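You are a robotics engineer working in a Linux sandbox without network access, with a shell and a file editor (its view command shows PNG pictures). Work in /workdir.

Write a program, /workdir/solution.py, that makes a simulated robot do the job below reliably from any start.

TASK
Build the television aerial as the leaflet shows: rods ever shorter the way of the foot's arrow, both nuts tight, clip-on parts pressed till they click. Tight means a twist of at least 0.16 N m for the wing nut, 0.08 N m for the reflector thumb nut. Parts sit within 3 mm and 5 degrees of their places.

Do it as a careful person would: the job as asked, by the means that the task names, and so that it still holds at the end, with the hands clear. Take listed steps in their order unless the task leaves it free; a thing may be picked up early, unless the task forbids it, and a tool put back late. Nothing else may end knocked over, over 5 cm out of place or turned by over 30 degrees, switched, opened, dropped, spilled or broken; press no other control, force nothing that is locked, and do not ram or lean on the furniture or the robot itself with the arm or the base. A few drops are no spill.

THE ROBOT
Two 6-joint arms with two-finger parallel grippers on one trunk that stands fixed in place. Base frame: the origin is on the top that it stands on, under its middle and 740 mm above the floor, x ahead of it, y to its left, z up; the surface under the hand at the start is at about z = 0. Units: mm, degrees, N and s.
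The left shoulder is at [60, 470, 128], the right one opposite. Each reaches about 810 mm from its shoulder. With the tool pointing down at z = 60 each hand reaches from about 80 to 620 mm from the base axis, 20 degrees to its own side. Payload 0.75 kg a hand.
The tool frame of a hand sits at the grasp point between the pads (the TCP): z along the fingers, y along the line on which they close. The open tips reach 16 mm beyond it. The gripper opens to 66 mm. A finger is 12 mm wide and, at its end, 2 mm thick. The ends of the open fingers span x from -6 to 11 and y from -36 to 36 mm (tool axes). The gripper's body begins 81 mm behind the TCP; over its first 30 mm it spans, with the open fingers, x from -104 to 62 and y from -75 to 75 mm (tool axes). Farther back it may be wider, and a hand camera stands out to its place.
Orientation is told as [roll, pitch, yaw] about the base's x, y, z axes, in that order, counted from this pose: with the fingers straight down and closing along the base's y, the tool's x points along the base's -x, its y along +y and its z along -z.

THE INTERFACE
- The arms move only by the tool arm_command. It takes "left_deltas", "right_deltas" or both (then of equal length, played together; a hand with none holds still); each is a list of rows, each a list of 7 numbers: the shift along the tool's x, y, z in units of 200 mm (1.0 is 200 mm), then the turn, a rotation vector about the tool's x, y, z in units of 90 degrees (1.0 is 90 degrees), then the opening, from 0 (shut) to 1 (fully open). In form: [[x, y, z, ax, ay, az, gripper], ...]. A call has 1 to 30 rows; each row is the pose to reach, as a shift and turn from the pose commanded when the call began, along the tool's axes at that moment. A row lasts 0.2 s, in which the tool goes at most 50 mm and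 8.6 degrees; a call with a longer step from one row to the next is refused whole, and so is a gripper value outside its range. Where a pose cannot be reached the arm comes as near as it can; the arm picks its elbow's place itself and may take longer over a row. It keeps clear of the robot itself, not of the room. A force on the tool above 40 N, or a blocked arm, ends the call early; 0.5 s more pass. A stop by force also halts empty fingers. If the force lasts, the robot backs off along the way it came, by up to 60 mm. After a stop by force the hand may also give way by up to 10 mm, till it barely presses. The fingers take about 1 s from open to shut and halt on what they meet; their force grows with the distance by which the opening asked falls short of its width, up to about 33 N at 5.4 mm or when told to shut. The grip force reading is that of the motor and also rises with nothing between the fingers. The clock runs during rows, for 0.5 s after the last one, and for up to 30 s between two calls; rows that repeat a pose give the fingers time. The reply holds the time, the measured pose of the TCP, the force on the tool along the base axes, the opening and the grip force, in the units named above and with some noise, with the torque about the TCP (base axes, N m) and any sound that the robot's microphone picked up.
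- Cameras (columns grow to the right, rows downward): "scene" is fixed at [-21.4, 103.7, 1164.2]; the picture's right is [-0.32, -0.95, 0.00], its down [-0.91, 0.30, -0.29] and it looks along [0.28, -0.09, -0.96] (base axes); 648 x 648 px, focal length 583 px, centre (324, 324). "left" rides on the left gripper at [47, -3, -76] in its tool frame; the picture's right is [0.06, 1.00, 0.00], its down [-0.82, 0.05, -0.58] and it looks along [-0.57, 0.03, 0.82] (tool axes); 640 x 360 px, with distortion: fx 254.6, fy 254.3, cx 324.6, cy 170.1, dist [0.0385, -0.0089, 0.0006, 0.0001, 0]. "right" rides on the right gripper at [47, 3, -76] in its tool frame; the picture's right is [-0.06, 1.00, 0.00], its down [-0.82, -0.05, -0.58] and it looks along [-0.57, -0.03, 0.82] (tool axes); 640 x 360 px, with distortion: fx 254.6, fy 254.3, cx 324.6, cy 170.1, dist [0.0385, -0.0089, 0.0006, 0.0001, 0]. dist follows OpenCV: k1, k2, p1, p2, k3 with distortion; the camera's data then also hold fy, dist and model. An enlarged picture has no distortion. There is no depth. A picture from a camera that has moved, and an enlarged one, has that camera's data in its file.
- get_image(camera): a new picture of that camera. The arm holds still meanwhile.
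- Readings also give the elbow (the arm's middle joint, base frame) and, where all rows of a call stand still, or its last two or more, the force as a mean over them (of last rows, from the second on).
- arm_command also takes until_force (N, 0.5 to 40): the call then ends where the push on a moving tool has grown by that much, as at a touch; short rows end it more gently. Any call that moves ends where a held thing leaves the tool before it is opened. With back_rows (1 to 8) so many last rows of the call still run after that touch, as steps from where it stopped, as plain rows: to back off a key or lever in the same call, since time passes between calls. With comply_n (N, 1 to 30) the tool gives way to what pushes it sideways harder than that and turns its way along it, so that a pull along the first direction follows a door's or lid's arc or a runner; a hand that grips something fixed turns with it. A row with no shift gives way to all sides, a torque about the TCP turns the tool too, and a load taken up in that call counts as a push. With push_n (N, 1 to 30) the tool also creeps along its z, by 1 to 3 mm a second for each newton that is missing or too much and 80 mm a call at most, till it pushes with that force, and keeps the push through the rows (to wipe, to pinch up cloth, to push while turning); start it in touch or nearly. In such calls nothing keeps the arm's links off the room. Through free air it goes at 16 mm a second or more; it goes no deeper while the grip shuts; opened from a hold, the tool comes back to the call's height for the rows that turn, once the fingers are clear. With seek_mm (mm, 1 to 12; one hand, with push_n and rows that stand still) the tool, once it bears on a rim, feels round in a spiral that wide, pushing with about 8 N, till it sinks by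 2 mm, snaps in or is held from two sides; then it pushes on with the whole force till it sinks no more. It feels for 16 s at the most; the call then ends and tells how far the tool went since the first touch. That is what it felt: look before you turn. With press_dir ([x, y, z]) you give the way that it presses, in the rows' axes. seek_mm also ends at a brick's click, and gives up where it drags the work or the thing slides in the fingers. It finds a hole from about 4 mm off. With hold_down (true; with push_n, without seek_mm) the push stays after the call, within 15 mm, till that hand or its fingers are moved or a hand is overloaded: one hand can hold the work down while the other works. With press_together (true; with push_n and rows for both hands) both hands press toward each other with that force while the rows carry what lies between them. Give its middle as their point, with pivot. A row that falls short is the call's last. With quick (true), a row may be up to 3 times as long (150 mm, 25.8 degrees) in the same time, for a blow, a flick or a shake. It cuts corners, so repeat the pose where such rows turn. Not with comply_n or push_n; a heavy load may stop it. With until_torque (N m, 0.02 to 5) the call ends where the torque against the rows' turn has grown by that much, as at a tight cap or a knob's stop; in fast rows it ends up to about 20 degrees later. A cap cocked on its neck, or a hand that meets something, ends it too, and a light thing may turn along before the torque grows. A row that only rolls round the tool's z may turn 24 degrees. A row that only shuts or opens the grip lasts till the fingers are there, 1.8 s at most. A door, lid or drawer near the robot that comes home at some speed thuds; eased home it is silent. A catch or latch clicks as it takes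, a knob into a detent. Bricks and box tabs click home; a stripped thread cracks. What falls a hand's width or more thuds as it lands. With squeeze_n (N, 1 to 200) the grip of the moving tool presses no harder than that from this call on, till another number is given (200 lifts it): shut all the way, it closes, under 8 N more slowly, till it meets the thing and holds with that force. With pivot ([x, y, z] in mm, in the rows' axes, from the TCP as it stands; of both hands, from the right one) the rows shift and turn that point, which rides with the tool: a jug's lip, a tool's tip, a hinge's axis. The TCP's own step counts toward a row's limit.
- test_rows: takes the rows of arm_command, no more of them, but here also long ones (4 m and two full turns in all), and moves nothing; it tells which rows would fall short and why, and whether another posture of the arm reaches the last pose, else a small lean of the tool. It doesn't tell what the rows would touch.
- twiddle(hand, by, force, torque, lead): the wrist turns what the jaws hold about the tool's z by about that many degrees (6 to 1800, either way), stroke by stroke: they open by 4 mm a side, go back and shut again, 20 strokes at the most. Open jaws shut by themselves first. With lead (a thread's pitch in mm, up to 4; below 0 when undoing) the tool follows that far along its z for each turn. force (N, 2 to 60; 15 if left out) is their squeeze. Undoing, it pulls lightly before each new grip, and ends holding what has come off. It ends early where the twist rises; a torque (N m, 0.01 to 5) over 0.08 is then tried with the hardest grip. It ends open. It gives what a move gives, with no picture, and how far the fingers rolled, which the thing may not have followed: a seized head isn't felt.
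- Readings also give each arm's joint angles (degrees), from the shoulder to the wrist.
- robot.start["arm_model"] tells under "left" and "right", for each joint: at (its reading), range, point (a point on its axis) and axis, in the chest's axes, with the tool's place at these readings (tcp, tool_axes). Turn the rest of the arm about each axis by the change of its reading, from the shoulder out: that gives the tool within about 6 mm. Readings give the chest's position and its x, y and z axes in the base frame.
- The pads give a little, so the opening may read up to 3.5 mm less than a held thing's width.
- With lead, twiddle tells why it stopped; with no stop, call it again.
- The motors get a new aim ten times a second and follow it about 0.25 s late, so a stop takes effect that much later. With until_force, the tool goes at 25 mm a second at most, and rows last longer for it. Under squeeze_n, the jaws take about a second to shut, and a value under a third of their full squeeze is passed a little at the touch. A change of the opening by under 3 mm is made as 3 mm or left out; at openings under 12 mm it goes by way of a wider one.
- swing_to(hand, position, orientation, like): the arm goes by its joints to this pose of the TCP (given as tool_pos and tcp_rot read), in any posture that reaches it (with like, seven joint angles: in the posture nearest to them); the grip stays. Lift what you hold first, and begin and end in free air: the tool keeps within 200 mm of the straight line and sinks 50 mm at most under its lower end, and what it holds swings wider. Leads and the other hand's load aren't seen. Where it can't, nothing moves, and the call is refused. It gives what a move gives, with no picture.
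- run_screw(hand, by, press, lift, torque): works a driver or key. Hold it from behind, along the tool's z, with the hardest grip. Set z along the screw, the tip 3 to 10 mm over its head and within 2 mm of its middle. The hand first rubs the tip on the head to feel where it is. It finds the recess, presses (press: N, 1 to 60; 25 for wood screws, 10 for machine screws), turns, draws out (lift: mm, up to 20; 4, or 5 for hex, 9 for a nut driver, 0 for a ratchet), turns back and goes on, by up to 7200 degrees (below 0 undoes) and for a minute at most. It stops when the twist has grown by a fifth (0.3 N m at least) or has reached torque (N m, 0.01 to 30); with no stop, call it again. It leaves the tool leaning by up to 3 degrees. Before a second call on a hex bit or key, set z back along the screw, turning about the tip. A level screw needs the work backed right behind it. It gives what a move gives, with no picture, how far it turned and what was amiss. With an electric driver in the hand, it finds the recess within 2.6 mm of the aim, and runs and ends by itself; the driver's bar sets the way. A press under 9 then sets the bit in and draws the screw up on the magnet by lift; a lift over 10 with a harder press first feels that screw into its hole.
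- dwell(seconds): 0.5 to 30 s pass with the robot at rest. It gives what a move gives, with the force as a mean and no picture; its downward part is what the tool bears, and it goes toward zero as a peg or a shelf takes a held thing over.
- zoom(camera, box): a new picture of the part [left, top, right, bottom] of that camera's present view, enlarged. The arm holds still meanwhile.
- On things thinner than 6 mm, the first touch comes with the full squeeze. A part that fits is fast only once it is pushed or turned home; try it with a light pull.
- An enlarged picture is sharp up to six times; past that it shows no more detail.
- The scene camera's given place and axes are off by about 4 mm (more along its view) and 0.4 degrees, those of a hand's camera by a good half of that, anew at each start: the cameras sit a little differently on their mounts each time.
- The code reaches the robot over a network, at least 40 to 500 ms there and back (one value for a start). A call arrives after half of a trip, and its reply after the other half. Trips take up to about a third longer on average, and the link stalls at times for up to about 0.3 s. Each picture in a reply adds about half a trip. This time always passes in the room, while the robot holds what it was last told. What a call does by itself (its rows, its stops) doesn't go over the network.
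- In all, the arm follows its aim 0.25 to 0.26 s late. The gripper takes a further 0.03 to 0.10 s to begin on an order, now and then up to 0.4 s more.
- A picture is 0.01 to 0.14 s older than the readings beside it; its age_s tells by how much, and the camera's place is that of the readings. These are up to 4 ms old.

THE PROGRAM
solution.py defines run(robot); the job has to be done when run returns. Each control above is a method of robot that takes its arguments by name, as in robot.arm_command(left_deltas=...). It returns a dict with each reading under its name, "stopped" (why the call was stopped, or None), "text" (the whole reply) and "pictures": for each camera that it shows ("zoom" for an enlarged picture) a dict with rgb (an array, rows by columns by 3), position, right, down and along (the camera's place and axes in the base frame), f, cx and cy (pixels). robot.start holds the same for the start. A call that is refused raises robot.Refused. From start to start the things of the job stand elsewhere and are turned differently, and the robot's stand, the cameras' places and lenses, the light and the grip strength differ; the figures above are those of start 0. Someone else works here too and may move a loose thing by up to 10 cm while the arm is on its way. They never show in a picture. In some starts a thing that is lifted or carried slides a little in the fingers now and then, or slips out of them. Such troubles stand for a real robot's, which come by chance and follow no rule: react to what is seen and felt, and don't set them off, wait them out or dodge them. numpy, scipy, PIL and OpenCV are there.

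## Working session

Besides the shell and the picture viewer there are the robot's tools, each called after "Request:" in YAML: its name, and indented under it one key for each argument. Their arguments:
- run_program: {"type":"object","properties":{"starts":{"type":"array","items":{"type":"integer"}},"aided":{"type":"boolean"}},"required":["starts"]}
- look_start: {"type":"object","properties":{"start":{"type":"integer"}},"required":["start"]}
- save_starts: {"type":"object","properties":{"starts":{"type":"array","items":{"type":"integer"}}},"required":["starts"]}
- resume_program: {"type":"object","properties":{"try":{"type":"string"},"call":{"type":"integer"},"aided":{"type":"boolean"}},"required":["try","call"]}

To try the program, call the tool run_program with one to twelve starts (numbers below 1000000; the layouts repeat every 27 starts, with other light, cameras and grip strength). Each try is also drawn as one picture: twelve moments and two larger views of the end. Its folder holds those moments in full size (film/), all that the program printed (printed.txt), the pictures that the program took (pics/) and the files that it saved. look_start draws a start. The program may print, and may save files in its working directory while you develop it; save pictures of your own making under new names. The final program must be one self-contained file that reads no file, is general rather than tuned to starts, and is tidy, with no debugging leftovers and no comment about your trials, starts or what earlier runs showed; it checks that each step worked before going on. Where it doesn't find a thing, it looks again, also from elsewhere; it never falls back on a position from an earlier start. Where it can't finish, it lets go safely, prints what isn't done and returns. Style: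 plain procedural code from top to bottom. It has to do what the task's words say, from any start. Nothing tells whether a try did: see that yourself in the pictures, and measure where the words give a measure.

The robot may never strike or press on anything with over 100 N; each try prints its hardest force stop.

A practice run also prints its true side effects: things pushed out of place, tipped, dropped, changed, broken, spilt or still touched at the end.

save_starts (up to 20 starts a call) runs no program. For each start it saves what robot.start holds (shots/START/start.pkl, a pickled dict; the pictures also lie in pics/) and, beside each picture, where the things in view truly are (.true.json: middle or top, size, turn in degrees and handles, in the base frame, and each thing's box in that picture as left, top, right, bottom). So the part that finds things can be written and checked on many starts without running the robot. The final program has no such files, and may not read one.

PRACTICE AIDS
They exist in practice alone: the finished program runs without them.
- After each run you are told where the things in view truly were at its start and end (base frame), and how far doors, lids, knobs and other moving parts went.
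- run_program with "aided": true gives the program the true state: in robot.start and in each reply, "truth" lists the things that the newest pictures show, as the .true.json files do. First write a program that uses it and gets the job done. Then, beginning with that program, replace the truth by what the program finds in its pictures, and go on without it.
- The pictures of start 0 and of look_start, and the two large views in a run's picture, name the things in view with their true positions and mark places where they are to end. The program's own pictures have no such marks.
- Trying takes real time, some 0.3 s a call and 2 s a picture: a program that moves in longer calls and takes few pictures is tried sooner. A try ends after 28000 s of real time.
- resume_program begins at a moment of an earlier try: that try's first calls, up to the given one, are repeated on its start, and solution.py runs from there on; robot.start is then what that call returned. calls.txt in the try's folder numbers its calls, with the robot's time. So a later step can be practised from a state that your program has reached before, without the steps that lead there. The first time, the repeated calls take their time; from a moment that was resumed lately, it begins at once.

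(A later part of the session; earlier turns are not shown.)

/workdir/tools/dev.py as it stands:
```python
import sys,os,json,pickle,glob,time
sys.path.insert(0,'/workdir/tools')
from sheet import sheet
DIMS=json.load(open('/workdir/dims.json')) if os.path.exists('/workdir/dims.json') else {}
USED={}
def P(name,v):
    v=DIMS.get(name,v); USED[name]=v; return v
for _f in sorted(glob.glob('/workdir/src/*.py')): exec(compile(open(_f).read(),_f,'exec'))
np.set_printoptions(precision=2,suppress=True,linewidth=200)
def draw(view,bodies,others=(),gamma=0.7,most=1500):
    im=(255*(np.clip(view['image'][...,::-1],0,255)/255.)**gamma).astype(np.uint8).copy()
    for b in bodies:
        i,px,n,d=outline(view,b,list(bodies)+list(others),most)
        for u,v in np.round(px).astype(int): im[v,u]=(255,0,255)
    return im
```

```bash
cd /workdir; cat src/85_measure* src/88_handle*
```

```text
# ---------------------------------------------------------------- measuring from close by

def shows(view, body):
    local = apply(inv(view["camera"]["T"]), middle(body))
    off = np.abs(project(view, local) - view["size"] / 2) - view["size"] / 2
    return local[2] < body["shape"]["radius"] or off.max() * local[2] < 1.3 * body["shape"]["radius"] * view["f"]


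def unknowns(cameras, bodies, loose):
    """The poses that a fit to these cameras' views may change, and what is known of them beforehand."""
    held, nodes, ties = [arm["held"] for arm in ARM.values()], [], []
    for hand, camera in cameras.items():
        arm = ARM[hand]
        nodes.append(camera)
        ties.append(tie(None, camera, 1.5, 0.4, modelled_pose(hand, arm["q"], arm["model"]) @ arm["mount"]))
        if arm["held"]:
            pads = {"T": camera["T"] @ inv(arm["mount"]) @ pose(PAD)}
            nodes += [pads, WORLD[arm["held"]]]
            ties += [tie(camera, pads, (2, 0.5, 2), (2, 6, 2)), tie(pads, nodes[-1], 0.01, 0.01)]
    for name, body in WORLD.items():
        if name == loose:
            ties.append(tie(WORLD[STEPS[name][0]], body, 3, (4, 4, 15), body["seat"]) if name in FITTED else resting_tie(name))
        elif name == "foot":
            ties.append(tie(None, body, (1.0, 1.0, 0.02), (0.02, 0.02, 0.5)))
        elif name in FITTED:
            ties.append(tie(WORLD[STEPS[name][0]], body, 0.3, 1.0 if name == "mast" else 0.6, body["seat"]))
        elif name not in held and any(body is b for b in bodies):
            ties.append(tie(None, body, 0.8, min(2, 50 / body["shape"]["radius"])))
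        else:
            continue
        nodes.append(body)
    return nodes, ties


def supports(matches, cameras, subjects):
    """How well each camera's views bear out each list of bodies that they show."""
    groups = [[m for m in matches if m["view"]["camera"] is camera and any(m["body"] is body for body in bodies)]
              for camera in cameras for bodies in subjects]
    return [support(group) for group in groups if sum(len(m["weight"]) for m in group) > 50] or [0.0]


def observe(views, loose=None, search=0.0):
    """Corrects the hands' poses and grips by the views, and the pose of one loose part; with both hands' views, the aerial's too.

    The last view of each hand is a wide one. Gives the weakest support of these things."""
    cameras = {view["camera"]["hand"]: view["camera"] for view in views}
    wide = list({view["camera"]["hand"]: view for view in views}.values())
    bodies = [body for body in WORLD.values() if any(shows(view, body) for view in views)]
    subjects = [[WORLD[name]] for name in (loose, *(ARM[hand]["held"] for hand in cameras)) if name]
    subjects += [[WORLD[name] for name in FITTED if name != loose]] * (len(cameras) == 2)
    nodes, ties = unknowns(cameras, bodies, loose)
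    starts, results = [dict(node) for node in nodes], []
    for stages in ([(views, search)], [(wide, 4), (views, 1.5)], [(views, 0 if search else 3)], [(wide, 12), (views, 3)]):
        for node, start in zip(nodes, starts):
            node["T"] = start["T"]
        for some, reach in stages:
            _, matches = fit(some, bodies, nodes, ties, WORLD.values(), reach, rounds=(12, 7, 4, 3), most=500)
        shares = supports(matches, cameras.values(), subjects)
        results.append((np.mean(shares) + 0.5 * support(matches), min(shares), [dict(node) for node in nodes]))
        if min(shares) > 0.7:
            break
    _, weakest, ends = max(results, key=lambda result: result[0])
    for node, start, end in zip(nodes, starts, ends):
        node.update(end)
        if "shape" in node and not any(node is body for group in subjects for body in group):
            node["T"] = start["T"]
    if loose and len(cameras) == 1:
        body = WORLD[loose]
        body["T"] = max(body["T"], laid_down(body["T"], body["shape"], views[0]["camera"]["T"][:3, 3], 25), key=lambda T: T[2, 3])
    for hand, camera in cameras.items():
        arm = ARM[hand]
        tool = camera["T"] @ inv(arm["mount"])
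        arm["trim"] = tool @ inv(modelled_pose(hand, arm["q"], arm["model"]))
        if arm["held"]:
            arm["grip"] = inv(tool) @ WORLD[arm["held"]]["T"]
        update_pose(hand)
        if weakest < 0.5 and not arm["held"]:
            POOR_EYES.append(camera["T"][:3, 3])
    return weakest


def resting_tie(name):
    """A part that lies nearly flat on one level lies quite flat there."""
    body = WORLD[name]
    T, upward = body["T"], np.argmax(np.abs(body["T"][2, :3]))
    axis, points = T[:3, upward] * np.sign(T[2, upward]), apply(T, body["shape"]["probes"])
    ground = support_height(points[points[:, 2] < points[:, 2].min() + 9])
    if name == "mast" or axis[2] < np.cos(np.radians(8 if body["shape"]["radius"] < 60 else 2)) or np.ptp(ground) > 1:
        return rest_tie(body)
    flat = pose(middle(body), rot(np.cross(axis, EZ), np.degrees(np.arccos(min(axis[2], 1))))) @ pose(-middle(body)) @ T
    rise = ground[0] - lowest(body_at(flat, body["shape"]))
    up = np.arange(3) == upward
    return tie(None, body, np.where(up, 0.4, 6), np.where(up, 10, 0.5), shifted(flat, rise * EZ)) if abs(rise) < 3 else rest_tie(body)


def part_views(camera, body):
    """Enlarged views that cover the part, and last a wide one."""
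    shape = body["shape"]
    length = shape["high"] - shape["low"]
    count = int(length.max() / 110) + 1
    steps = (np.arange(count) - (count - 1) / 2)[:, None] * np.eye(3)[np.argmax(length)] * length.max() / count
    size = np.linalg.norm(length) + 25 if count == 1 else 130
    aims = [aim for aim in apply(body["T"], shape["centre"] + steps) if unit(apply(inv(camera["T"]), aim))[2] > 0.62]
    return [hand_view(camera, aim, size) for aim in aims] + [hand_view(camera, middle(body), max(260, 2.3 * shape["radius"]))]


def like_before(name, T, before):
    """Of the poses in which the part looks as at T, the nearest to the one before; a round one has its x axis level."""
    turn = 180 if name == "wing nut" else STEPS[name][2] if name in STEPS else 360
    if name in ROUND:
        x = np.cross(T[:3, 2], EZ) if abs(T[2, 2]) < 0.9 else before[:3, 0]
        T = frame(T[:3, 3], np.cross(T[:3, 2], x), T[:3, 2])
    return min((T @ pose(R=rot(EZ, angle)) for angle in range(0, 360, max(turn, 180))), key=lambda twin: gap(twin, before)[1])


def face(name):
    """Brings a free hand's camera to where it sees a loose part well. Gives that hand, or None."""
    body = WORLD[name]
    aim, far = middle(body), 170 + 0.45 * body["shape"]["radius"]
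    points = apply(body["T"], body["shape"]["probes"][::1 + len(body["shape"]["probes"]) // 50])
    for distances, elevations, margin in (((far, far + 50), (65, 50), 30), ((far - 35, far + 20, far + 110), (85, 68, 50, 35), 14)):
        for hand in sorted(HANDS, key=lambda hand: np.linalg.norm(aim - SHOULDER[hand])):
            if go_and_look(hand, aim, distances, elevations, points, margin):
                return hand
    return None


def inspect(name):
    """Looks from close by at where a loose part is thought to lie. Tells whether it may be there."""
    body, known, hand = WORLD[name], standing(name), face(name)
    if hand is None:
        return True
    aim, before, views = middle(body), body["T"], part_views(hand_camera(hand), body)
    whole, small = views[0] if len(views) == 2 else views[-1], body["shape"]["radius"] < 50
    observe(views, name, search=4)
    if name == "boom":
        body["T"] = best_twin(views[:-1], body, known)
        observe(views, name)
    if name != "boom" or body["support"] < 0.6:
        first, found = dict(body), recognise([whole], name, [(whole, apply(before, LOOKS[name][1]))], known, also=[before, body["T"]])
        body["T"] = found["T"]
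        observe(views, name)
        if first["support"] > body["support"] + (0.12 if small else -0.03):
            body.update(first)
        if body["support"] < (0.8 if found["colour"] < 0.25 < found["shown"] else 0.64 if small else 0.5):
            del WORLD[name]
            look_for([dict(views[-1], area=(aim - 170, aim + 170))], [name])
            return False
    body["T"] = like_before(name, body["T"], before)
    return True


def search(name):
    """Looks for a part all over the bench: with the fixed camera, and then with the hands'."""
    for hand in HANDS:
        rest(hand)
    look_for([dict(scene_view(), area=(BENCH.min(0), BENCH.max(0)))], [name])
    aims = [np.array([x, y, 10.0]) for x in (60, 230, 400) for y in range(-680, 600, 170)]
    while aims and name not in WORLD:
        aim = aims.pop(0)
        hand = "left" if aim[1] > 0 else "right"
        if go_and_look(hand, aim, (250, 320), (75, 55)):
            look_for([dict(hand_view(hand_camera(hand), aim, 260), area=(aim - 200, aim + 200))], [name])


def follow_aerial(view):
    """Finds what has been built again, as one rigid thing that may have been pushed along the bench."""
    parts, foot, results = [WORLD[name] for name in FITTED], WORLD["foot"], []
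    before = foot["T"]
    for yaw, search in ((0, 0), (0, 30), (-5, 30), (5, 30), (-10, 30), (10, 30)):
        foot["T"] = before @ pose(R=rot(EZ, yaw))
        for name in FITTED[1:]:
            WORLD[name]["T"] = WORLD[STEPS[name][0]]["T"] @ WORLD[name]["seat"]
        ties = [tie(None, foot, (30, 30, 0.02), (0.02, 0.02, 8))] + [tie(foot, part, 0.05, 0.05) for part in parts[1:]]
        fit([view], parts, parts if search else [], ties, WORLD.values(), search, rounds=(9, 6, 3) if search else (3,))
        share = sum(part["matched"] * part["seen"] for part in parts) / (1 + sum(part["seen"] for part in parts))
        results.append((share - 0.1 * bool(search), [part["T"] for part in parts]))
    for part, T in zip(parts, max(results, key=lambda result: result[0])[1]):
        part["T"] = T


def take_stock():
    """Checks with the fixed camera that all things lie as they are thought to, and looks for those that do not."""
    for hand in HANDS:
        rest(hand)
    view, doubtful = dict(scene_view(), area=(BENCH.min(0), BENCH.max(0))), {}
    follow_aerial(view)
    for name in [name for name in STEPS if name in WORLD and "seat" not in WORLD[name]]:
        body = judge([view], name, WORLD[name]["T"], standing(name))
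        if body["shown"] > 0.6 and body["edges"] + 0.5 * body["colour"] < 0.75:
            doubtful[name] = WORLD.pop(name)
    look_for([view], missing())
    WORLD.update({**doubtful, **WORLD})


def locate(name):
    """Makes sure of how a loose part lies now, unless it has just been measured on the aerial."""
    if "seat" in WORLD.get(name, ()):
        return
    for _ in range(8):
        if name not in WORLD:
            search(name)
        if name not in WORLD:
            break
        place = middle(WORLD[name])
        if inspect(name):
            return
        REJECTED.append((name, place))
    REJECTED.clear()
    if not found_on_aerial(name):
        raise Trouble(f"the {name} is not to be found")


def station(hand, aim, subjects, coming=()):
    """Takes the free hand to where its camera sees the subjects round the aim well, and from aside of the other one."""
    obstacles = [*WORLD.values(), *fixtures(), *arm_bodies(OTHER[hand]), *coming]
    screens = [*WORLD.values(), *arm_bodies(OTHER[hand])]
    other = unit((ARM[OTHER[hand]]["T"] @ ARM[OTHER[hand]]["mount"])[:3, 3] * [1, 1, 0] - aim * [1, 1, 0])
    groups = [apply(body["T"], body["shape"]["probes"]) for body in subjects]
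    groups = [points[np.argsort(np.linalg.norm(points - aim, axis=1))[:90:2]] for points in groups]
    worth, ranked = {}, []
    for order, T in enumerate(viewpoints(hand, aim, (180, 230, 290), (15, 28, 42))):
        eye = (T @ ARM[hand]["mount"])[:3, 3]
        key = tuple(np.round(eye))
        if key not in worth:
            seen = min(in_sight(eye, points, screens).mean() for points in groups)
            aside = 1 - (unit((eye - aim) * [1, 1, 0]) @ other) ** 2
            busy = hidden(np.array([aim + 3 * (aim - eye)]), aim, WORLD["leaflet"], 0)[0]
            worth[key] = ((0.05 + seen) * (0.4 + aside) * (1.4 - unit(eye - aim)[2]) / (100 + np.linalg.norm(eye - aim))
                          * 0.6 ** busy * 0.4 ** letdowns(eye))
        ranked.append((worth[key] / (1 + order / 1000), T))
    ranked.sort(key=lambda entry: -entry[0])
    travel_to_any(hand, (T for _, T in ranked if hand_fits(hand, T, FULL_WIDTH, obstacles, 25, 25)))


def close_views(aim):
    return [hand_view(camera, aim, size) for camera in map(hand_camera, HANDS) for size in (60, 210)]


# ---------------------------------------------------------------- taking, putting down and fitting

def pad_point(hand):
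    return apply(ARM[hand]["T"], PAD)


def grips(hand):
    """Whether the fingers are as far apart as the part is wide."""
    return -6.2 < ARM[hand]["width"] - ARM[hand]["hold"]["width"] < 3


def check_grip(hand):
    if not grips(hand):
        raise Trouble(f"the {ARM[hand]['held']} is not in the fingers")


def skim(hand, tool):
    """Lowers fingertips that are just over the bench till they touch it, so that they get hold of a thin edge that lies on it."""
    height = min(map(lowest, finger_bodies(tool, ARM[hand]["opening"]))) - support_height(pad_point(hand)[None])[0]
    if height < 2.2:
        move(hand, shifted(tool, -(height + 3.0) * EZ), 1.5, free=False)


def pick_up(name, stop):
    hold, body, opening = stop["hold"], WORLD[name], stop["opening"]
    hand, before = hold["hand"], body["T"]
    arm, above = ARM[hand], drawn_back(before @ hold["T"])
    wide = FULL_WIDTH if hand_fits(hand, above, FULL_WIDTH, standing() + fixtures(), 8) else opening
    set_fingers(hand, min(wide, arm["opening"]))
    travel(hand, above)
    set_fingers(hand, wide)
    body.pop("seat", None)
    observe(part_views(hand_camera(hand), body), name, search=4)
    if body["support"] < 0.5 or gap(before, body["T"])[0] > 10:
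        body["T"] = before
        raise Trouble(f"the {name} does not lie as it did")
    body["T"] = like_before(name, body["T"], before)
    if clearance(finger_bodies(body["T"] @ hold["T"], opening - 2), standing(name), 0) < -1:
        raise Trouble(f"there is no room for the fingers at the {name}")
    set_fingers(hand, opening)
    arm.update(taken=dict(stop, T=body["T"]), hold=hold, among=opening)
    tool = body["T"] @ hold["T"]
    settle(hand, tool @ pose(-16 * EZ), (2.0, 1.5, 4.0))
    if np.abs(settle(hand, tool, (1.5, 1.5, 1.1), free=False)).max() > 2.8:
        raise Trouble(f"the fingers do not get to the {name}")
    if name == "wing nut" and abs(body["T"][2, 0]) > 0.15:
        skim(hand, tool)
    set_fingers(hand, 0, squeeze_n=SOFT.get(name, 200))
    arm.update(held=name, grip=inv(hold["T"]))
    body.pop("group", None)
    check_grip(hand)
    move(hand, shifted(tool, stop["out"]), 4.0)
    check_grip(hand)
    camera = hand_camera(hand)
    observe([hand_view(camera, pad_point(hand), size) for size in (60, 220)], search=3)


def farthest_move(hand, shift, pace):
    """Shifts the hand by as much of this as it can reach."""
    ends = [shifted(ARM[hand]["T"], share * shift) for share in np.linspace(1, 0, 9)]
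    move(hand, next((T for T in ends if joint_room(joints_for(hand, T)) > -2), ends[-1]), pace)


def let_go(hand, opening):
    """Opens the fingers and draws the hand back along them."""
    arm = ARM[hand]
    arm["held"] = None
    set_fingers(hand, opening, squeeze_n=200)
    arm["among"] = None
    ends = [arm["T"] @ pose(-back * EZ) for back in (45, 35, 28)]
    end = next((T for T in ends if hand_fits(hand, T, opening, standing() + fixtures(), 4)), drawn_back(arm["T"]))
    farthest_move(hand, end[:3, 3] - arm["T"][:3, 3], 5.0)


def put_down(hand, stop):
    arm, name = ARM[hand], ARM[hand]["held"]
    tool = stop["T"] @ stop["hold"]["T"]
    tool = shifted(tool, EZ * (lowest(body_at(stop["T"], SHAPES[name])) - lowest(body_at(tool @ arm["grip"], SHAPES[name]))))
    travel(hand, shifted(tool, stop["out"]))
    check_grip(hand)
    move(hand, shifted(tool, -1.5 * EZ), 2.5, free=False)
    WORLD[name]["T"] = stop["T"]
    let_go(hand, stop["opening"])


def fetch(name, fitting, waiting=()):
    """Takes the part, by way of the bench if need be, till it can be brought where it is to go. Gives the stop there.

    Parts that are in its way are put aside first; the waiting ones are those that it is itself in the way of."""
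    for _ in range(9):
        locate(name)
        blocking = in_the_way(name, waiting) if len(waiting) < 3 else []
        if blocking:
            put_aside(blocking[0], (*waiting, name))
            continue
        leg = plan(name, fitting)
        if leg is None:
            WORLD[name].pop("seat", None)
            raise Trouble(f"there is no way to take the {name}")
        SHUNNED[name] += [leg["index"] - leg["index"] % len(LEANS) + (leg["index"] + k) % len(LEANS) for k in (-1, 0, 1)]
        pick_up(name, leg["from"])
        if leg["last"]:
            return leg["to"]
        put_down(leg["to"]["hold"]["hand"], leg["to"])
        del SHUNNED[name][-3:]
    raise Trouble(f"the {name} does not come to lie as it should")


def put_aside(name, waiting=()):
    stop = fetch(name, False, waiting)
    put_down(stop["hold"]["hand"], stop)
    del SHUNNED[name][-3:]
    locate(name)


def empty_hand(hand):
    """After trouble: puts back what is still held, and takes the fingers out from among things."""
    arm, name = ARM[hand], ARM[hand]["held"]
    if name and grips(hand) and not posture_is_free(hand, arm["q"], 4):
        farthest_move(hand, 35 * EZ, 4.0)
    if name and grips(hand):
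        put_down(hand, arm["taken"])
    elif name or arm["among"]:
        let_go(hand, max(arm["among"], arm["width"] + 4))
        if name:
            WORLD[name]["T"] = laid_down(WORLD[name]["T"], SHAPES[name], middle(WORLD[name]) + EZ)


def over_place(hand, turn, height):
    """The tool's pose that has the held part so high over its place."""
    arm = ARM[hand]
    return place_of(arm["held"], turn) @ pose(height * EZ) @ inv(arm["grip"])


def offset(name, turn):
    """Where the part is, as seen from its place."""
    return inv(place_of(name, turn)) @ WORLD[name]["T"]


def beside_place(hand, turn):
    """A pose of the tool a little over and beside the place, from which its camera sees where the part is to go."""
    arm, name = ARM[hand], ARM[hand]["held"]
    parent, _, _, entry = STEPS[name]
    aim, points = apply(place_of(name), entry * EZ), apply(WORLD[parent]["T"], SHAPES[parent]["probes"])
    points = points[np.argsort(np.linalg.norm(points - aim, axis=1))[:120:2]]
    over, obstacles, options = over_place(hand, turn, entry + 14), standing() + fixtures(), []
    for mm, angle in [(0, 0), *itertools.product((14, 26), range(0, 360, 45))]:
        T = shifted(over, mm * rot(EZ, angle) @ EX)
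        load = [body_at(T @ arm["grip"], SHAPES[name])]
        if hand_fits(hand, T, arm["width"], obstacles, 7, 9) and clearance(load, obstacles, 7) >= 7:
            seen = seen_share(hand, T, arm["width"], points, load + [WORLD[n] for n in FITTED])
            options.append((seen - mm / 250 - max(12 - joint_room(joints_for(hand, T)), 0) / 20, T))
    return max(options, key=lambda option: option[0], default=(0, over))[1]


def watch(hand, turn):
    """Takes the other hand to where it sees the held part and its place."""
    name = ARM[hand]["held"]
    parent, _, _, entry = STEPS[name]
    seated = over_place(hand, turn, 0)
    coming = finger_bodies(seated, FULL_WIDTH) + [body_at(seated, PALM), body_at(place_of(name, turn), SHAPES[name])]
    station(OTHER[hand], apply(place_of(name), entry * EZ), [WORLD[name], WORLD[parent]], coming)


def take_aim(hand, turn):
    """Measures with both cameras how the held part stands to its place, and brings it over that."""
    name = ARM[hand]["held"]
    entry = STEPS[name][3]
    for _ in range(5):
        before, aim = ARM[hand]["grip"], (apply(place_of(name), entry * EZ) + apply(WORLD[name]["T"], (entry - 14) * EZ)) / 2
        if observe(close_views(aim), search=5) < 0.5:
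            watch(hand, turn)
        elif max(gap(before, ARM[hand]["grip"])) < 2.5:
            break
    else:
        raise Trouble(f"the {name} and its place are not to be made out")
    settle(hand, over_place(hand, turn, entry + 9), (1.5, 1.5, 4))
    check_grip(hand)


def lower_into_place(hand, turn, enough):
    """Lowers the part gently till it is no more than so high over its place, lifting it a little where it catches."""
    name, caught, aside, drift = ARM[hand]["held"], 0, np.zeros(3), np.zeros(3)
    height = entry = STEPS[name][3]
    take_aim(hand, turn)
    while caught < 16:
        move(hand, shifted(over_place(hand, turn, max(height - 7, enough - 6)), aside), 1.5, free=False)
        check_grip(hand)
        if not enough <= offset(name, turn)[2, 3] <= height - 2.5:
            observe(close_views(apply(place_of(name), entry * EZ)), search=3)
        reached = offset(name, turn)[2, 3]
        if reached < enough:
            return
        if reached > height - 2.5:
            caught += 1
            miss = (WORLD[name]["T"] - place_of(name))[:3, 3] * [1, 1, 0]
            drift = np.clip(drift + 0.4 * (miss - aside - drift), -1.2, 1.2)
            aside = 0.08 * caught * rot(EZ, 137.5 * caught) @ EX - drift
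            if caught % 4 == 0 and reached > entry - 4:
                move(hand, over_place(hand, turn, entry + 14), 4.0)
                move(hand, beside_place(hand, turn), 4.0)
                take_aim(hand, turn)
            else:
                move(hand, shifted(over_place(hand, turn, reached + 4), aside), 3.0)
        height = min(reached, height)
    raise Trouble(f"the {name} does not go into its place")
```

```bash
cd /workdir; cat src/30_vision* src/90_job*; cat exp/harness.py exp/x1.py; cat tools/replay.py tools/tape.py
```

```text
# ---------------------------------------------------------------- seeing: fit the edges of known shapes to pictures
# A body is a dict with a pose "T" and a "shape"; a camera is a dict with a pose "T".

def camera_pose(picture):
    axes = np.column_stack([picture["right"], picture["down"], picture["along"]])
    return pose(picture["position"], Rotation.from_matrix(axes).as_matrix())


def make_view(picture, camera):
    image = cv2.GaussianBlur(np.asarray(picture["rgb"], np.float32), (0, 0), 0.8)
    slope = np.linalg.norm(image[::3, 2::3][:, :-1] - image[::3, :-2:3][:, :-1], axis=2) / 2
    grain = np.median(slope / (image[::3, 2::3][:, :-1].mean(2) + 30))
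    return {"camera": camera, "f": picture["f"], "centre": np.array([picture["cx"], picture["cy"]]) - 0.5,
            "image": image, "size": np.array(image.shape[1::-1]), "faint": max(0.008, 2.0 * grain)}


def project(view, points):
    """Pixels of points that are given in the camera's frame."""
    return view["centre"] + view["f"] * points[..., :2] / np.maximum(points[..., 2:], 1e-3)


def hidden(points, eye, body, grow):
    """Which of the points (room frame) the body hides from the eye."""
    back = inv(body["T"])
    points, eye, shape = apply(back, points), apply(back, eye), body["shape"]
    rays = points - eye
    share = np.clip((shape["centre"] - eye) @ rays.T / np.sum(rays * rays, 1), 0, 1)
    near = np.linalg.norm(eye + share[:, None] * rays - shape["centre"], axis=1) < shape["radius"] + grow + 1
    out = np.zeros(len(points), bool)
    if near.any():
        normals, offsets = shape["planes"][:, :3].astype(np.float32), (shape["planes"][:, 3] + grow).astype(np.float32)
        start = points[near].astype(np.float32) @ normals.T - offsets
        fall = start - (normals @ eye.astype(np.float32) - offsets)
        cross = start / np.where(np.abs(fall) < 1e-6, np.float32(1e-6), fall)
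        enter = np.maximum.reduceat(np.where(fall >= 0, cross, np.float32(0)), shape["first"], axis=1)
        leave = np.minimum.reduceat(np.where(fall < 0, cross, np.float32(1)), shape["first"], axis=1)
        out[near] = np.any(np.minimum(leave, 1) > np.maximum(enter, 0), axis=1)
    return out


def blind(view):
    """The parts of the robot that hide things in the view; some of them ride with the camera."""
    return [dict(body, T=view["camera"]["T"] @ body["T"]) if "rides" in body else body for body in view.get("blind", ())]


def outline(view, body, others=(), most=300, border=4):
    """The body's visible edge samples: their indices, pixels, normals in the picture and depths."""
    shape = body["shape"]
    M = inv(view["camera"]["T"]) @ body["T"]
    eye = inv(M)[:3, 3]
    rays = eye - shape["points"]
    fa, fb = np.einsum("ij,ij->i", rays, shape["na"]) > 0, np.einsum("ij,ij->i", rays, shape["nb"]) > 0
    index = np.flatnonzero(np.where(shape["smooth"], fa != fb, fa | fb))
    local = apply(M, shape["points"][index])
    pixels = project(view, local)
    tangents = project(view, local + 0.1 * shape["along"][index] @ M[:3, :3].T) - pixels
    length = np.linalg.norm(tangents, axis=1)
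    keep = (local[:, 2] > 20) & np.all((pixels > border) & (pixels < view["size"] - 1 - border), 1)
    keep = np.flatnonzero(keep & (length * local[:, 2] > 0.025 * view["f"]))
    keep = keep[::1 + len(keep) // (2 * most)]
    points, eye = apply(body["T"], shape["points"][index[keep]]), view["camera"]["T"][:3, 3]
    free = ~hidden(points, eye, body, -0.06)
    for other in [*others, *blind(view)]:
        if other is not body and free.any():
            free[free] = ~hidden(points[free], eye, other, other.get("halo", -0.3))
    keep = keep[free]
    keep = keep[np.unique(np.linspace(0, len(keep) - 1, min(most, len(keep))).astype(int))]
    normals = tangents[keep, ::-1] * [1, -1] / length[keep, None]
    return index[keep], pixels[keep], normals, local[keep, 2]


def edges_across(view, pixels, normals, reach):
    """The four strongest edges along each normal: their offsets and strengths (0 to 1)."""
    steps = np.arange(-reach - 2, reach + 3, dtype=np.float32)
    aside = np.array([-2.5, 0, 2.5])[None, :, None, None] * (normals[:, ::-1] * [1, -1])[:, None, None, :]
    grid = pixels[:, None, None, :] + aside + steps[None, None, :, None] * normals[:, None, None, :]
    profile = cv2.remap(view["image"], grid.reshape(-1, len(steps), 2).astype(np.float32), None, cv2.INTER_LINEAR,
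                        borderMode=cv2.BORDER_REPLICATE).reshape(len(pixels), 3, len(steps), 3).mean(1)
    slope = np.linalg.norm(profile[:, 2:] - profile[:, :-2], axis=2) / 2
    before, here, after = slope[:, :-2], slope[:, 1:-1], slope[:, 2:]
    contrast = np.where((here >= before) & (here > after), here / (profile[:, 2:-2].mean(2) + 30), 0)
    offsets = steps[2:-2] + (after - before) / np.maximum(2 * (2 * here - before - after), 1e-6)
    best = np.argsort(-contrast, axis=1)[:, :4]
    contrast = np.take_along_axis(contrast, best, 1)
    strength = contrast ** 2 / (contrast ** 2 + (2 * view["faint"]) ** 2)
    return np.take_along_axis(offsets, best, 1), strength * (0.5 + 0.5 * contrast / (contrast[:, :1] + 1e-6))


def edge_maps(view, shrink):
    """For eight directions, how near each pixel of the shrunk picture is to an edge with that normal."""
    if ("edges", shrink) not in view:
        image = cv2.resize(view["image"], None, fx=1 / shrink, fy=1 / shrink, interpolation=cv2.INTER_AREA)
        level = 8 * (cv2.blur(image, (3, 3)).mean(2) + 30)
        gx, gy = cv2.Sobel(image, cv2.CV_32F, 1, 0), cv2.Sobel(image, cv2.CV_32F, 0, 1)
        c, s = (gx * gx - gy * gy).sum(2) / level ** 2, 2 * (gx * gy).sum(2) / level ** 2
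        power = np.hypot(c, s) + 1e-9
        strength = power / (power + (2.5 * view["faint"] * shrink ** 0.5) ** 2)
        strength *= power / cv2.dilate(power, np.ones((3, 3)))
        maps = []
        for angle in np.arange(8) * np.pi / 4:
            response = strength * np.maximum((c * float(np.cos(angle)) + s * float(np.sin(angle))) / power, 0) ** 2
            near = np.maximum(response, 0.8 * cv2.dilate(response, np.ones((3, 3))))
            maps.append(np.maximum(near, 0.45 * cv2.dilate(response, np.ones((5, 5)))))
        view["edges", shrink] = np.array(maps, np.float32)
    return view["edges", shrink]


def slide_scores(maps, layers, pixels, reach, size):
    """The mean of the maps under the pixels, for every shift of up to reach pixels."""
    total = np.zeros((2 * reach + 1, 2 * reach + 1), np.float32)
    width, height = map(int, size)
    for layer, (u, v) in zip(layers.tolist(), np.round(pixels).astype(int).tolist()):
        u0, v0, u1, v1 = max(u - reach, 0), max(v - reach, 0), min(u + reach + 1, width), min(v + reach + 1, height)
        if u1 > u0 and v1 > v0:
            total[v0 - v + reach:v1 - v + reach, u0 - u + reach:u1 - u + reach] += maps[layer][v0:v1, u0:u1]
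    return total / max(len(pixels), 1)


def directions(normals):
    return np.round(np.arctan2(normals[:, 1], normals[:, 0]) * 8 / np.pi).astype(int) % 8


def best_shift(view, pixels, normals, reach):
    """The shift of up to reach pixels that lays the samples on edges best."""
    shrink = 2 if reach < 40 else 3 if reach < 90 else 4
    small = int(reach / shrink) + 1
    maps = edge_maps(view, shrink)
    scores = slide_scores(maps, directions(normals), (pixels + 0.5) / shrink - 0.5, small, maps.shape[:0:-1])
    steps = np.arange(-small, small + 1)
    scores -= 0.06 * np.hypot(*np.meshgrid(steps, steps)) / small
    v, u = np.unravel_index(np.argmax(scores), scores.shape)
    return np.array([steps[u], steps[v]]) * shrink


def cross_matrix(v):
    return np.array([[0, -v[2], v[1]], [v[2], 0, -v[0]], [-v[1], v[0], 0]])


def tie(a, b, mm, degrees, relative=None):
    """What is known beforehand: b stays at its pose relative to a (or to the room) within so much."""
    if relative is None:
        relative = b["T"].copy() if a is None else inv(a["T"]) @ b["T"]
    return a, b, relative, 1 / np.concatenate([np.broadcast_to(mm, 3), np.radians(np.broadcast_to(degrees, 3))])


def solve_poses(matches, ties, free, blur):
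    """One Gauss-Newton step on the free poses; edges count by how near they are, on the scale blur."""
    slot = {id(node): slice(6 * i, 6 * i + 6) for i, node in enumerate(free)}
    H, g = 1e-9 * np.eye(6 * len(free)), np.zeros(6 * len(free))

    def add(terms, residual, weight):
        terms = [(slot[id(node)], J) for node, J in terms if id(node) in slot]
        for rows, J in terms:
            g[rows] += J.T @ (weight * residual)
            for columns, K in terms:
                H[rows, columns] += J.T @ (weight[:, None] * K)

    for m in matches:
        view, body, normals = m["view"], m["body"], m["normals"]
        M = inv(view["camera"]["T"]) @ body["T"]
        local = apply(M, m["points"])
        scale = view["f"] / local[:, 2]
        miss = np.sum(project(view, local) * normals, 1)[:, None] - m["at"]
        sigma = np.hypot(0.6, body["shape"]["haze"][m["index"]] * scale)
        off = miss if m["guide"] is None else m["guide"][:, None] - m["at"]
        odds = m["strength"] * np.exp(-0.5 * (off / np.maximum(sigma, blur * m["reach"])[:, None]) ** 2)
        residual = np.sum(odds * miss, 1) / (odds.sum(1) + 1e-9)
        m.update(guide=None, weight=odds.sum(1) / (odds.sum(1) + 0.15), residual=residual, sigma=sigma)
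        G = scale[:, None] * np.column_stack([normals, -np.sum(normals * local[:, :2], 1) / local[:, 2]])
        B = G @ M[:3, :3]
        weight = m["weight"] / (9 * np.maximum(sigma, 0.5 * blur * m["reach"]) ** 2)
        add([(body, np.hstack([B, np.cross(m["points"], B)])), (view["camera"], np.hstack([-G, np.cross(G, local)]))],
            residual, weight)
        m["terms"] = (B, G, local, weight)
    for a, b, relative, stiffness in ties:
        error = inv(relative if a is None else a["T"] @ relative) @ b["T"]
        back = inv(relative)
        R = back[:3, :3]
        lever = np.block([[R, cross_matrix(back[:3, 3]) @ R], [np.zeros((3, 3)), R]])
        add([(b, np.eye(6)), (a, -lever)], np.concatenate([error[:3, 3], rotvec(error)]), stiffness ** 2)
    step = -np.linalg.solve(H, g)
    for node in free:
        d = step[slot[id(node)]]
        node["T"] = node["T"] @ pose(d[:3], cv2.Rodrigues(d[3:])[0])
    return H


def outlines(views, bodies, others, most, search):
    """Each body's outline in each view, slid by up to search mm onto the edges there; a "group" slides as one."""
    for view in views:
        groups = {}
        for body in bodies:
            line = outline(view, body, others, most)
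            if len(line[0]) >= 8:
                groups.setdefault(body.get("group", id(body)), []).append((body, *line))
        for group in groups.values():
            pixels, normals, depths = (np.concatenate([line[k] for line in group]) for k in (2, 3, 4))
            shift = best_shift(view, pixels, normals, search * view["f"] / np.median(depths)) if search else 0
            for body, index, pixels, normals, depths in group:
                yield view, body, index, pixels + shift, normals, np.max(body["shape"]["haze"][index] * view["f"] / depths)


def support(matches):
    """Which share of the edges has been found, where the few across a long thing count as much as the many along it."""
    found, counts = np.zeros((2, len(matches), 6))
    for i, m in enumerate(matches):
        sector = np.round(np.arctan2(m["normals"][:, 1], m["normals"][:, 0]) * 6 / np.pi).astype(int) % 6
        found[i], counts[i] = np.bincount(sector, m["weight"] > 0.5, 6), np.bincount(sector, minlength=6)
    return np.sum(found / (counts + 12)) / (np.sum(counts / (counts + 12)) + 1e-6)


def fit(views, bodies, free, ties, others=(), search=0.0, rounds=(10, 5, 3), most=300):
    """Moves the free bodies and cameras till the bodies' edges lie on the pictures' edges.

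    Notes in each body which share of its edges was "matched", out of how many "seen", and their "support"."""
    others = list(others) + [b for b in bodies if not any(b is o for o in others)]
    for turn, reach in enumerate(rounds):
        matches = []
        for view, body, index, pixels, normals, haze in outlines(views, bodies, others, most, search * (turn == 0)):
            offsets, strength = edges_across(view, pixels, normals, max(reach, min(int(2 * haze) + 2, 10)))
            guide = np.sum(pixels * normals, 1)
            matches.append({"view": view, "body": body, "points": body["shape"]["points"][index], "index": index,
                            "normals": normals, "at": guide[:, None] + offsets, "strength": strength,
                            "guide": guide, "reach": reach})
        for blur in (0.5, 0.4, 0.3, 0.2):
            information = solve_poses(matches, ties, free, blur)
    for body in bodies:
        own = [m for m in matches if m["body"] is body]
        weights = np.concatenate([m["weight"] for m in own] + [[]])
        body.update(seen=len(weights), matched=np.sum(weights > 0.5) / max(len(weights), 1), support=support(own))
    return information, matches



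# ---------------------------------------------------------------- the job

def attempt(what, step, *arguments):
    """Tells whether the step has worked; if not, prints why."""
    try:
        step(*arguments)
    except Exception as trouble:
        print(f"{what}: {trouble}")
        return False
    return True


def set_down_here(hand):
    """The last resort: lowers what is held till it stands on something, and lets go."""
    arm = ARM[hand]
    if arm["held"]:
        body = WORLD[arm["held"]]
        things = standing() + fixtures()
        drops = np.arange(0, lowest(body), 2.0)
        drop = next((mm for mm in drops if clearance([body_at(shifted(body["T"], -mm * EZ), body["shape"])], things, 1) < 1), lowest(body))
        attempt("setting down", farthest_move, hand, -drop * EZ, 3.0)
        let_go(hand, arm["width"] + 10)


def empty_hands():
    for hand in HANDS:
        if not any(attempt("putting back", empty_hand, hand) for _ in range(3)):
            attempt("letting go", set_down_here, hand)


def do_step(name, tries):
    if tries:
        take_stock()
    else:
        RIG["heard"] = ""
    if name not in FITTED:
        for other in shut_in_by(name) if tries < 3 else ():
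            put_aside(other)
        fit_part(name)
    if name in NUTS:
        tighten(name)
    press_home(name)


def build():
    """Goes through the leaflet's steps, each till it has worked. Gives the parts that are not done."""
    to_do = list(STEPS)
    while to_do:
        for tries in range(12):
            if attempt(to_do[0], do_step, to_do[0], tries):
                break
            empty_hands()
        else:
            break
        to_do.pop(0)
    return to_do


def prepare():
    WORLD.clear()
    survey()
    for name in missing():
        if name not in WORLD:
            search(name)
    WORLD["foot"]["group"] = "aerial"


def run(robot):
    connect(robot)
    to_do = build() if any(attempt("survey", prepare) for _ in range(3)) else list(STEPS)
    for hand in HANDS:
        attempt("going to rest", rest, hand)
    print("Not done: " + ", ".join(to_do) if to_do else "The aerial is built.")


# ================= development harness (not part of the final program)
import pickle, time, traceback, os, json, sys, functools
np.set_printoptions(precision=2, suppress=True, linewidth=200)
DEV = {"n": 0, "pic": 0}
LOG = open("log.txt", "w", buffering=1)
def log(*a): print(f"[{DEV['n']}]", *a, file=LOG)
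TAPE = open("tape.pkl", "wb")
def keep(x): pickle.dump(x, TAPE); TAPE.flush()
def state():
    return dict(n=DEV["n"], world={k: {a: b for a, b in v.items() if a != "shape"} for k, v in WORLD.items()}, arm=ARM, scene={"T": SCENE["T"]},
                light=LIGHT, rejected=REJECTED, fitted=FITTED, heard=RIG['heard'], poor=POOR_EYES, shunned=SHUNNED)
_zoom, _make_view = zoom, make_view
def zoom(camera, box): r = _zoom(camera, box); r["call"] = DEV["n"]; return r
def make_view(picture, camera): return dict(_make_view(picture, camera), call=picture.get("call"))
class Proxy:
    def __init__(s, robot): s.r = robot; s.start = robot.start; s.Refused = robot.Refused
    def __getattr__(s, name):
        def call(**k):
            DEV["n"] += 1
            try: r = getattr(s.r, name)(**k)
            except s.Refused as x: keep(("reply", DEV["n"], name, None)); log("   ! refused", name, str(x)[:150]); raise
            keep(("reply", DEV["n"], name, {a: b for a, b in r.items() if a not in ("pictures", "text")}))
            if name not in ("zoom", "get_image"):
                extra = {a: b for a, b in r.items() if not a.startswith(("left_", "right_", "chest", "left joints", "right joints", "every")) and a not in ("text", "pictures", "clock", "truth") and b}
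                if extra: log("   !", name, str(extra)[:90 if name == "test_rows" else 600])
                DEV["text"] = r["text"]
            return r
        return call
def checkpoint(label):
    pickle.dump(dict(state(), scene=SCENE), open(f"ck_{label}.pkl".replace(" ", "_"), "wb"))
    log("checkpoint", label)
def restore(path, robot):
    d = pickle.load(open(path, "rb")); RIG["robot"] = robot
    WORLD.clear(); WORLD.update({k: dict(v, shape=SHAPES[k]) for k, v in d["world"].items()})
    for h in HANDS: ARM[h].clear(); ARM[h].update({"among": None, "hold": None, **d["arm"][h]})
    SCENE.update(d["scene"]); LIGHT.update(d["light"]); REJECTED[:] = d["rejected"]; FITTED[:] = d["fitted"]; DEV["n"] = d["n"]; RIG["heard"] = d.get("heard", ""); POOR_EYES[:] = d.get("poor", [])
def drawn(view, bodies):
    im = (255 * (np.clip(view["image"][..., ::-1], 0, 255) / 255.) ** 0.7).astype(np.uint8).copy()
    for b in bodies:
        if shows(view, b):
            for u, v in np.round(outline(view, b, list(WORLD.values()), 1200)[1]).astype(int): im[v, u] = (255, 0, 255)
    return im
def brief(v):
    if isinstance(v, np.ndarray) and v.shape == (4, 4): return f"T{v[:3,3].round(1)}"
    if isinstance(v, dict) and "last" in v: return f"leg({brief(v['from'])} -> {brief(v['to'])} last {v['last']})"
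    if isinstance(v, dict) and "opening" in v:
        T = v["T"] @ v["hold"]["T"]
        return f"{v['hold']['hand']} w{v['hold']['width']}/{v['opening']:.0f} at {v['T'][:3,3].round()} lean {np.degrees(np.arccos(-T[2,2])):.0f} up {v['T'][2,2]:.1f} out {v['out'][2]:.0f} q{joint_room(joints_for(v['hold']['hand'], T)):.0f}"
    if isinstance(v, dict): return "{..}"
    if isinstance(v, (list, tuple)) and len(v) and isinstance(v[0], (dict, np.ndarray)): return f"[{len(v)}]"
    return str(np.round(v, 2) if isinstance(v, (float, np.ndarray)) else v)
def traced(name):
    f = globals()[name]
    def g(*a, **k):
        if name in ("inspect", "search", "plan", "take_stock", "reach_part", "do_step"): keep(("enter", DEV["n"], name, a, state()))
        log(">", name, *map(brief, a), *(f"{x}={brief(y)}" for x, y in k.items()))
        try: r = f(*a, **k)
        except Trouble as e: log("<", name, "TROUBLE", e); raise
        if r is not None: log("<", name, brief(r))
        return r
    globals()[name] = g
_observe = observe
def observe(views, loose=None, search=0.0):
    for b in WORLD.values(): b["seen"] = 0
    old = {k: b["T"] for k, b in WORLD.items()}; tools = {h: ARM[h]["T"] for h in HANDS}; grips = {h: ARM[h].get("grip") for h in HANDS}
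    keep(("observe", DEV["n"], [(v.get("call"), {a: v["camera"][a] for a in ("T", "hand", "q")}) for v in views], loose, search, state()))
    DEV["tried"] = []; weakest = _observe(views, loose, search)
    hands = sorted({v["camera"]["hand"] for v in views})
    log("  observe", f"Q{weakest:.2f}", "/".join(DEV["tried"]) if len(DEV["tried"]) > 1 else "", " ".join(f"{h} d{ARM[h]['T'][:3,3]-tools[h][:3,3]}/{gap(tools[h],ARM[h]['T'])[1]:.1f}" for h in hands),
        " ".join(f"{k}:{b['support']:.2f}x{b['seen']}" for k, b in WORLD.items() if b["seen"] and (k == loose or k in FITTED and len(hands) == 2 or any(k == ARM[h]["held"] for h in hands))),
        f"moved {middle(WORLD[loose])-apply(old[loose],SHAPES[loose]['centre'])}/{gap(old[loose],WORLD[loose]['T'])[1]:.1f}" if loose else "")
    for h in hands:
        if ARM[h]["held"]:
            n = ARM[h]["held"]; e = ARM[h]["grip"] @ ARM[h]["hold"]["T"]
            log("     grip", apply(e, PAD) - PAD, np.degrees(rotvec(e)), "width", ARM[h]["width"])
    ims = [cv2.resize(drawn(v, WORLD.values()), (640, 358)) for v in views][:4]
    ims += [ims[0] * 0] * (len(ims) % 2)
    cv2.imwrite(f"o{DEV['n']:04d}.jpg", np.vstack([np.hstack(ims[i:i + 2]) for i in range(0, len(ims), 2)]))
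    return weakest
_supports = supports
def supports(*a): r = _supports(*a); DEV["tried"].append(f"{100 * min(r):.0f}"); return r
_settle = settle
def settle(hand, T, within, free=True):
    n = DEV["n"]; r = _settle(hand, T, within, free)
    if DEV["n"] > n: log("  settle", DEV["n"] - n, "calls, miss", r, f"{gap(T, ARM[hand]['T'])[1]:.1f} bias", ARM[hand]["bias"], "F", ARM[hand]["force"])
    return r
_recognise = recognise
def recognise(views, name, *a, **k):
    r = _recognise(views, name, *a, **k)
    if r and k.get("also"): log("  recognise", name, {x: round(float(r[x]), 2) for x in ("score", "support", "colour", "shown")}, "off", np.round(gap(r["T"], k["also"][0]), 1))
    return r
_offset = offset
def offset(name, turn):
    r = _offset(name, turn); log("  offset", name, r[:3, 3], np.degrees(rotvec(r))); return r
def finish():
    checkpoint("end")
    log("cpu", round(time.process_time())); print("calls", DEV["n"], "cpu", round(time.process_time()))
for _n in "inspect search plan pick_up put_down put_aside take_stock let_go lower_into_place press turn_nut reach_part do_step explored_route found_on_aerial".split(): traced(_n)
_travel_to_any = travel_to_any
def travel_to_any(hand, poses):
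    r = _travel_to_any(hand, poses)
    if not r: log("  NOWHERE", sys._getframe(1).f_code.co_name, hand)
    return r
_measure_seat = measure_seat
def measure_seat(name, astray):
    r = _measure_seat(name, astray); log("  SEAT", name, astray, r[:3, 3], np.degrees(rotvec(r)), f"{WORLD[name]['support']:.2f}"); return r
_follow_aerial = follow_aerial
def follow_aerial(view):
    T = WORLD["foot"]["T"]; _follow_aerial(view); log("  AERIAL moved", np.round(gap(T, WORLD["foot"]["T"]), 1), f"{WORLD['foot']['matched']:.2f}")
_play = play
def play(hand, commands, **options):
    _play(hand, commands, **options)
    who = sys._getframe(1).f_code.co_name; a = ARM[hand]
    if who == "press": log("    press F", a["force"], "z", pad_point(hand).round(1), "w", a["width"])
    if who == "swivel" and a["opening"] == 0: DEV.setdefault("tw", []).append(f"{-a['torque'] @ a['T'][:3, 2]:.2f}"); DEV["w"] = a["width"]
    if who == "swivel" and a["opening"] > 0 and len(DEV.get("tw", [])) > 17: log("    twist", *DEV.pop("tw"), "pad", pad_point(hand).round(1), DEV["w"])
_let_go = let_go
def let_go(hand, opening):
    if DEV.get("tw"): log("    twist", *DEV.pop("tw"), "pad", pad_point(hand).round(1))
    _let_go(hand, opening)
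def attempt(what, step, *arguments):
    try:
        step(*arguments)
    except Exception as trouble:
        log("FAILED", what, trouble); print(f"[{DEV['n']}] {what}: {trouble}")
        if not isinstance(trouble, Trouble): traceback.print_exc(limit=-2); traceback.print_exc(file=LOG)
        DEV["fails"] = DEV.get("fails", 0) + 1; checkpoint(f"fail{DEV['fails']}")
        if DEV["fails"] > DEV.get("most", 9): raise KeyboardInterrupt
        return False
    if step in (do_step, prepare) and not (what == 'survey' and len(FITTED) > 1): checkpoint(what); DEV.setdefault("done", []).append(what)
    if what == DEV.get("last"): raise KeyboardInterrupt
    return True
_run = run
def run(robot):
    global connect, prepare, do_step
    if os.path.exists("/workdir/resume.txt"):
        connect = lambda robot: restore(open("/workdir/resume.txt").read().strip(), robot)
        prepare = lambda: empty_hands()
        step = do_step
        do_step = lambda name, tries: None if name in FITTED and not (name in NUTS and name == FITTED[-1] and (tries or DEV.get("retighten"))) else step(name, tries)
    try: _run(Proxy(robot))
    except KeyboardInterrupt: print("given up after", FITTED[-1])
    finish()
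DEV["most"] = 8
from dev import *
def load_ck(path):
    d = pickle.load(open(path, "rb"))
    WORLD.clear(); WORLD.update({k: dict(v, shape=SHAPES[k]) for k, v in d["world"].items()})
    for h in HANDS: ARM[h].clear(); ARM[h].update(d["arm"][h])
    SCENE.update(d["scene"]); LIGHT.update(d["light"]); REJECTED[:] = d["rejected"]; FITTED[:] = d["fitted"]
def load_pic(f):
    j=json.load(open(f[:-4]+'.json')); j['rgb']=cv2.imread(f)[...,::-1]; return j
COL={'mast':(0,255,255),'foot':(0,255,0),'boom':(255,0,255)}
def big(view,box,k,bodies=None,gamma=0.55):
    x0,y0,x1,y1=box
    im=(255*(np.clip(view['image'][y0:y1,x0:x1,::-1],0,255)/255.)**gamma).astype(np.uint8)
    im=cv2.resize(im,None,fx=k,fy=k,interpolation=cv2.INTER_CUBIC)
    for n,b in WORLD.items():
        if bodies is not None and n not in bodies or not shows(view,b): continue
        for u,v in outline(view,b,list(WORLD.values()),3000)[1]:
            cv2.circle(im,(int((u-x0+.5)*k),int((v-y0+.5)*k)),1,COL.get(n,(0,0,255)),-1)
    return im

def pic_of(run,call):
    """the picture taken by this call"""
    zs=[int(l.split()[0]) for l in open(f'/workdir/runs/{run}/calls.txt') if l.split()[-1] in('zoom','get_image')]
    fs=sorted((f for f in glob.glob(f'/workdir/runs/{run}/pics/*.png') if not os.path.basename(f).startswith('000_')),key=lambda f:int(os.path.basename(f).split('_')[0]))
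    assert len(zs)==len(fs),(len(zs),len(fs))
    return load_pic(fs[zs.index(call)])

from tape import tape, replies
def load_state(d):
    WORLD.clear(); WORLD.update({k: dict(v, shape=SHAPES[k]) for k, v in d["world"].items()})
    for h in HANDS: ARM[h].clear(); ARM[h].update(d["arm"][h])
    SCENE.update(d["scene"]); LIGHT.update(d["light"]); REJECTED[:] = d["rejected"]; FITTED[:] = d["fitted"]; POOR_EYES[:] = d["poor"]; SHUNNED.update(d["shunned"])
def at_enter(run,n,fn):
    t=[t for t in tape(run) if t[0]=='enter' and t[1]<=n and t[2]==fn][-1]; load_state(t[4]); return t[3]
def at_observe(run,n,k=0):
    ts=[t for t in tape(run) if t[0]=='observe' and t[1]==n]; t=ts[k]; load_state(t[5]); cams={}; views=[]
    for call,c in t[2]:
        cam=cams.setdefault(c['hand'],dict(c)); views.append(dict(make_view(pic_of(run,call),cam),blind=blind_spots(cam)))
    return views,t[3],t[4]
import dev
def no_guard(): dev.guard_allows=lambda *a: True
import pickle
def tape(run):
    f=open(f'/workdir/runs/{run}/tape.pkl','rb'); out=[]
    while True:
        try: out.append(pickle.load(f))
        except EOFError: return out
def replies(run): return {t[1]:(t[2],t[3]) for t in tape(run) if t[0]=='reply'}
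```

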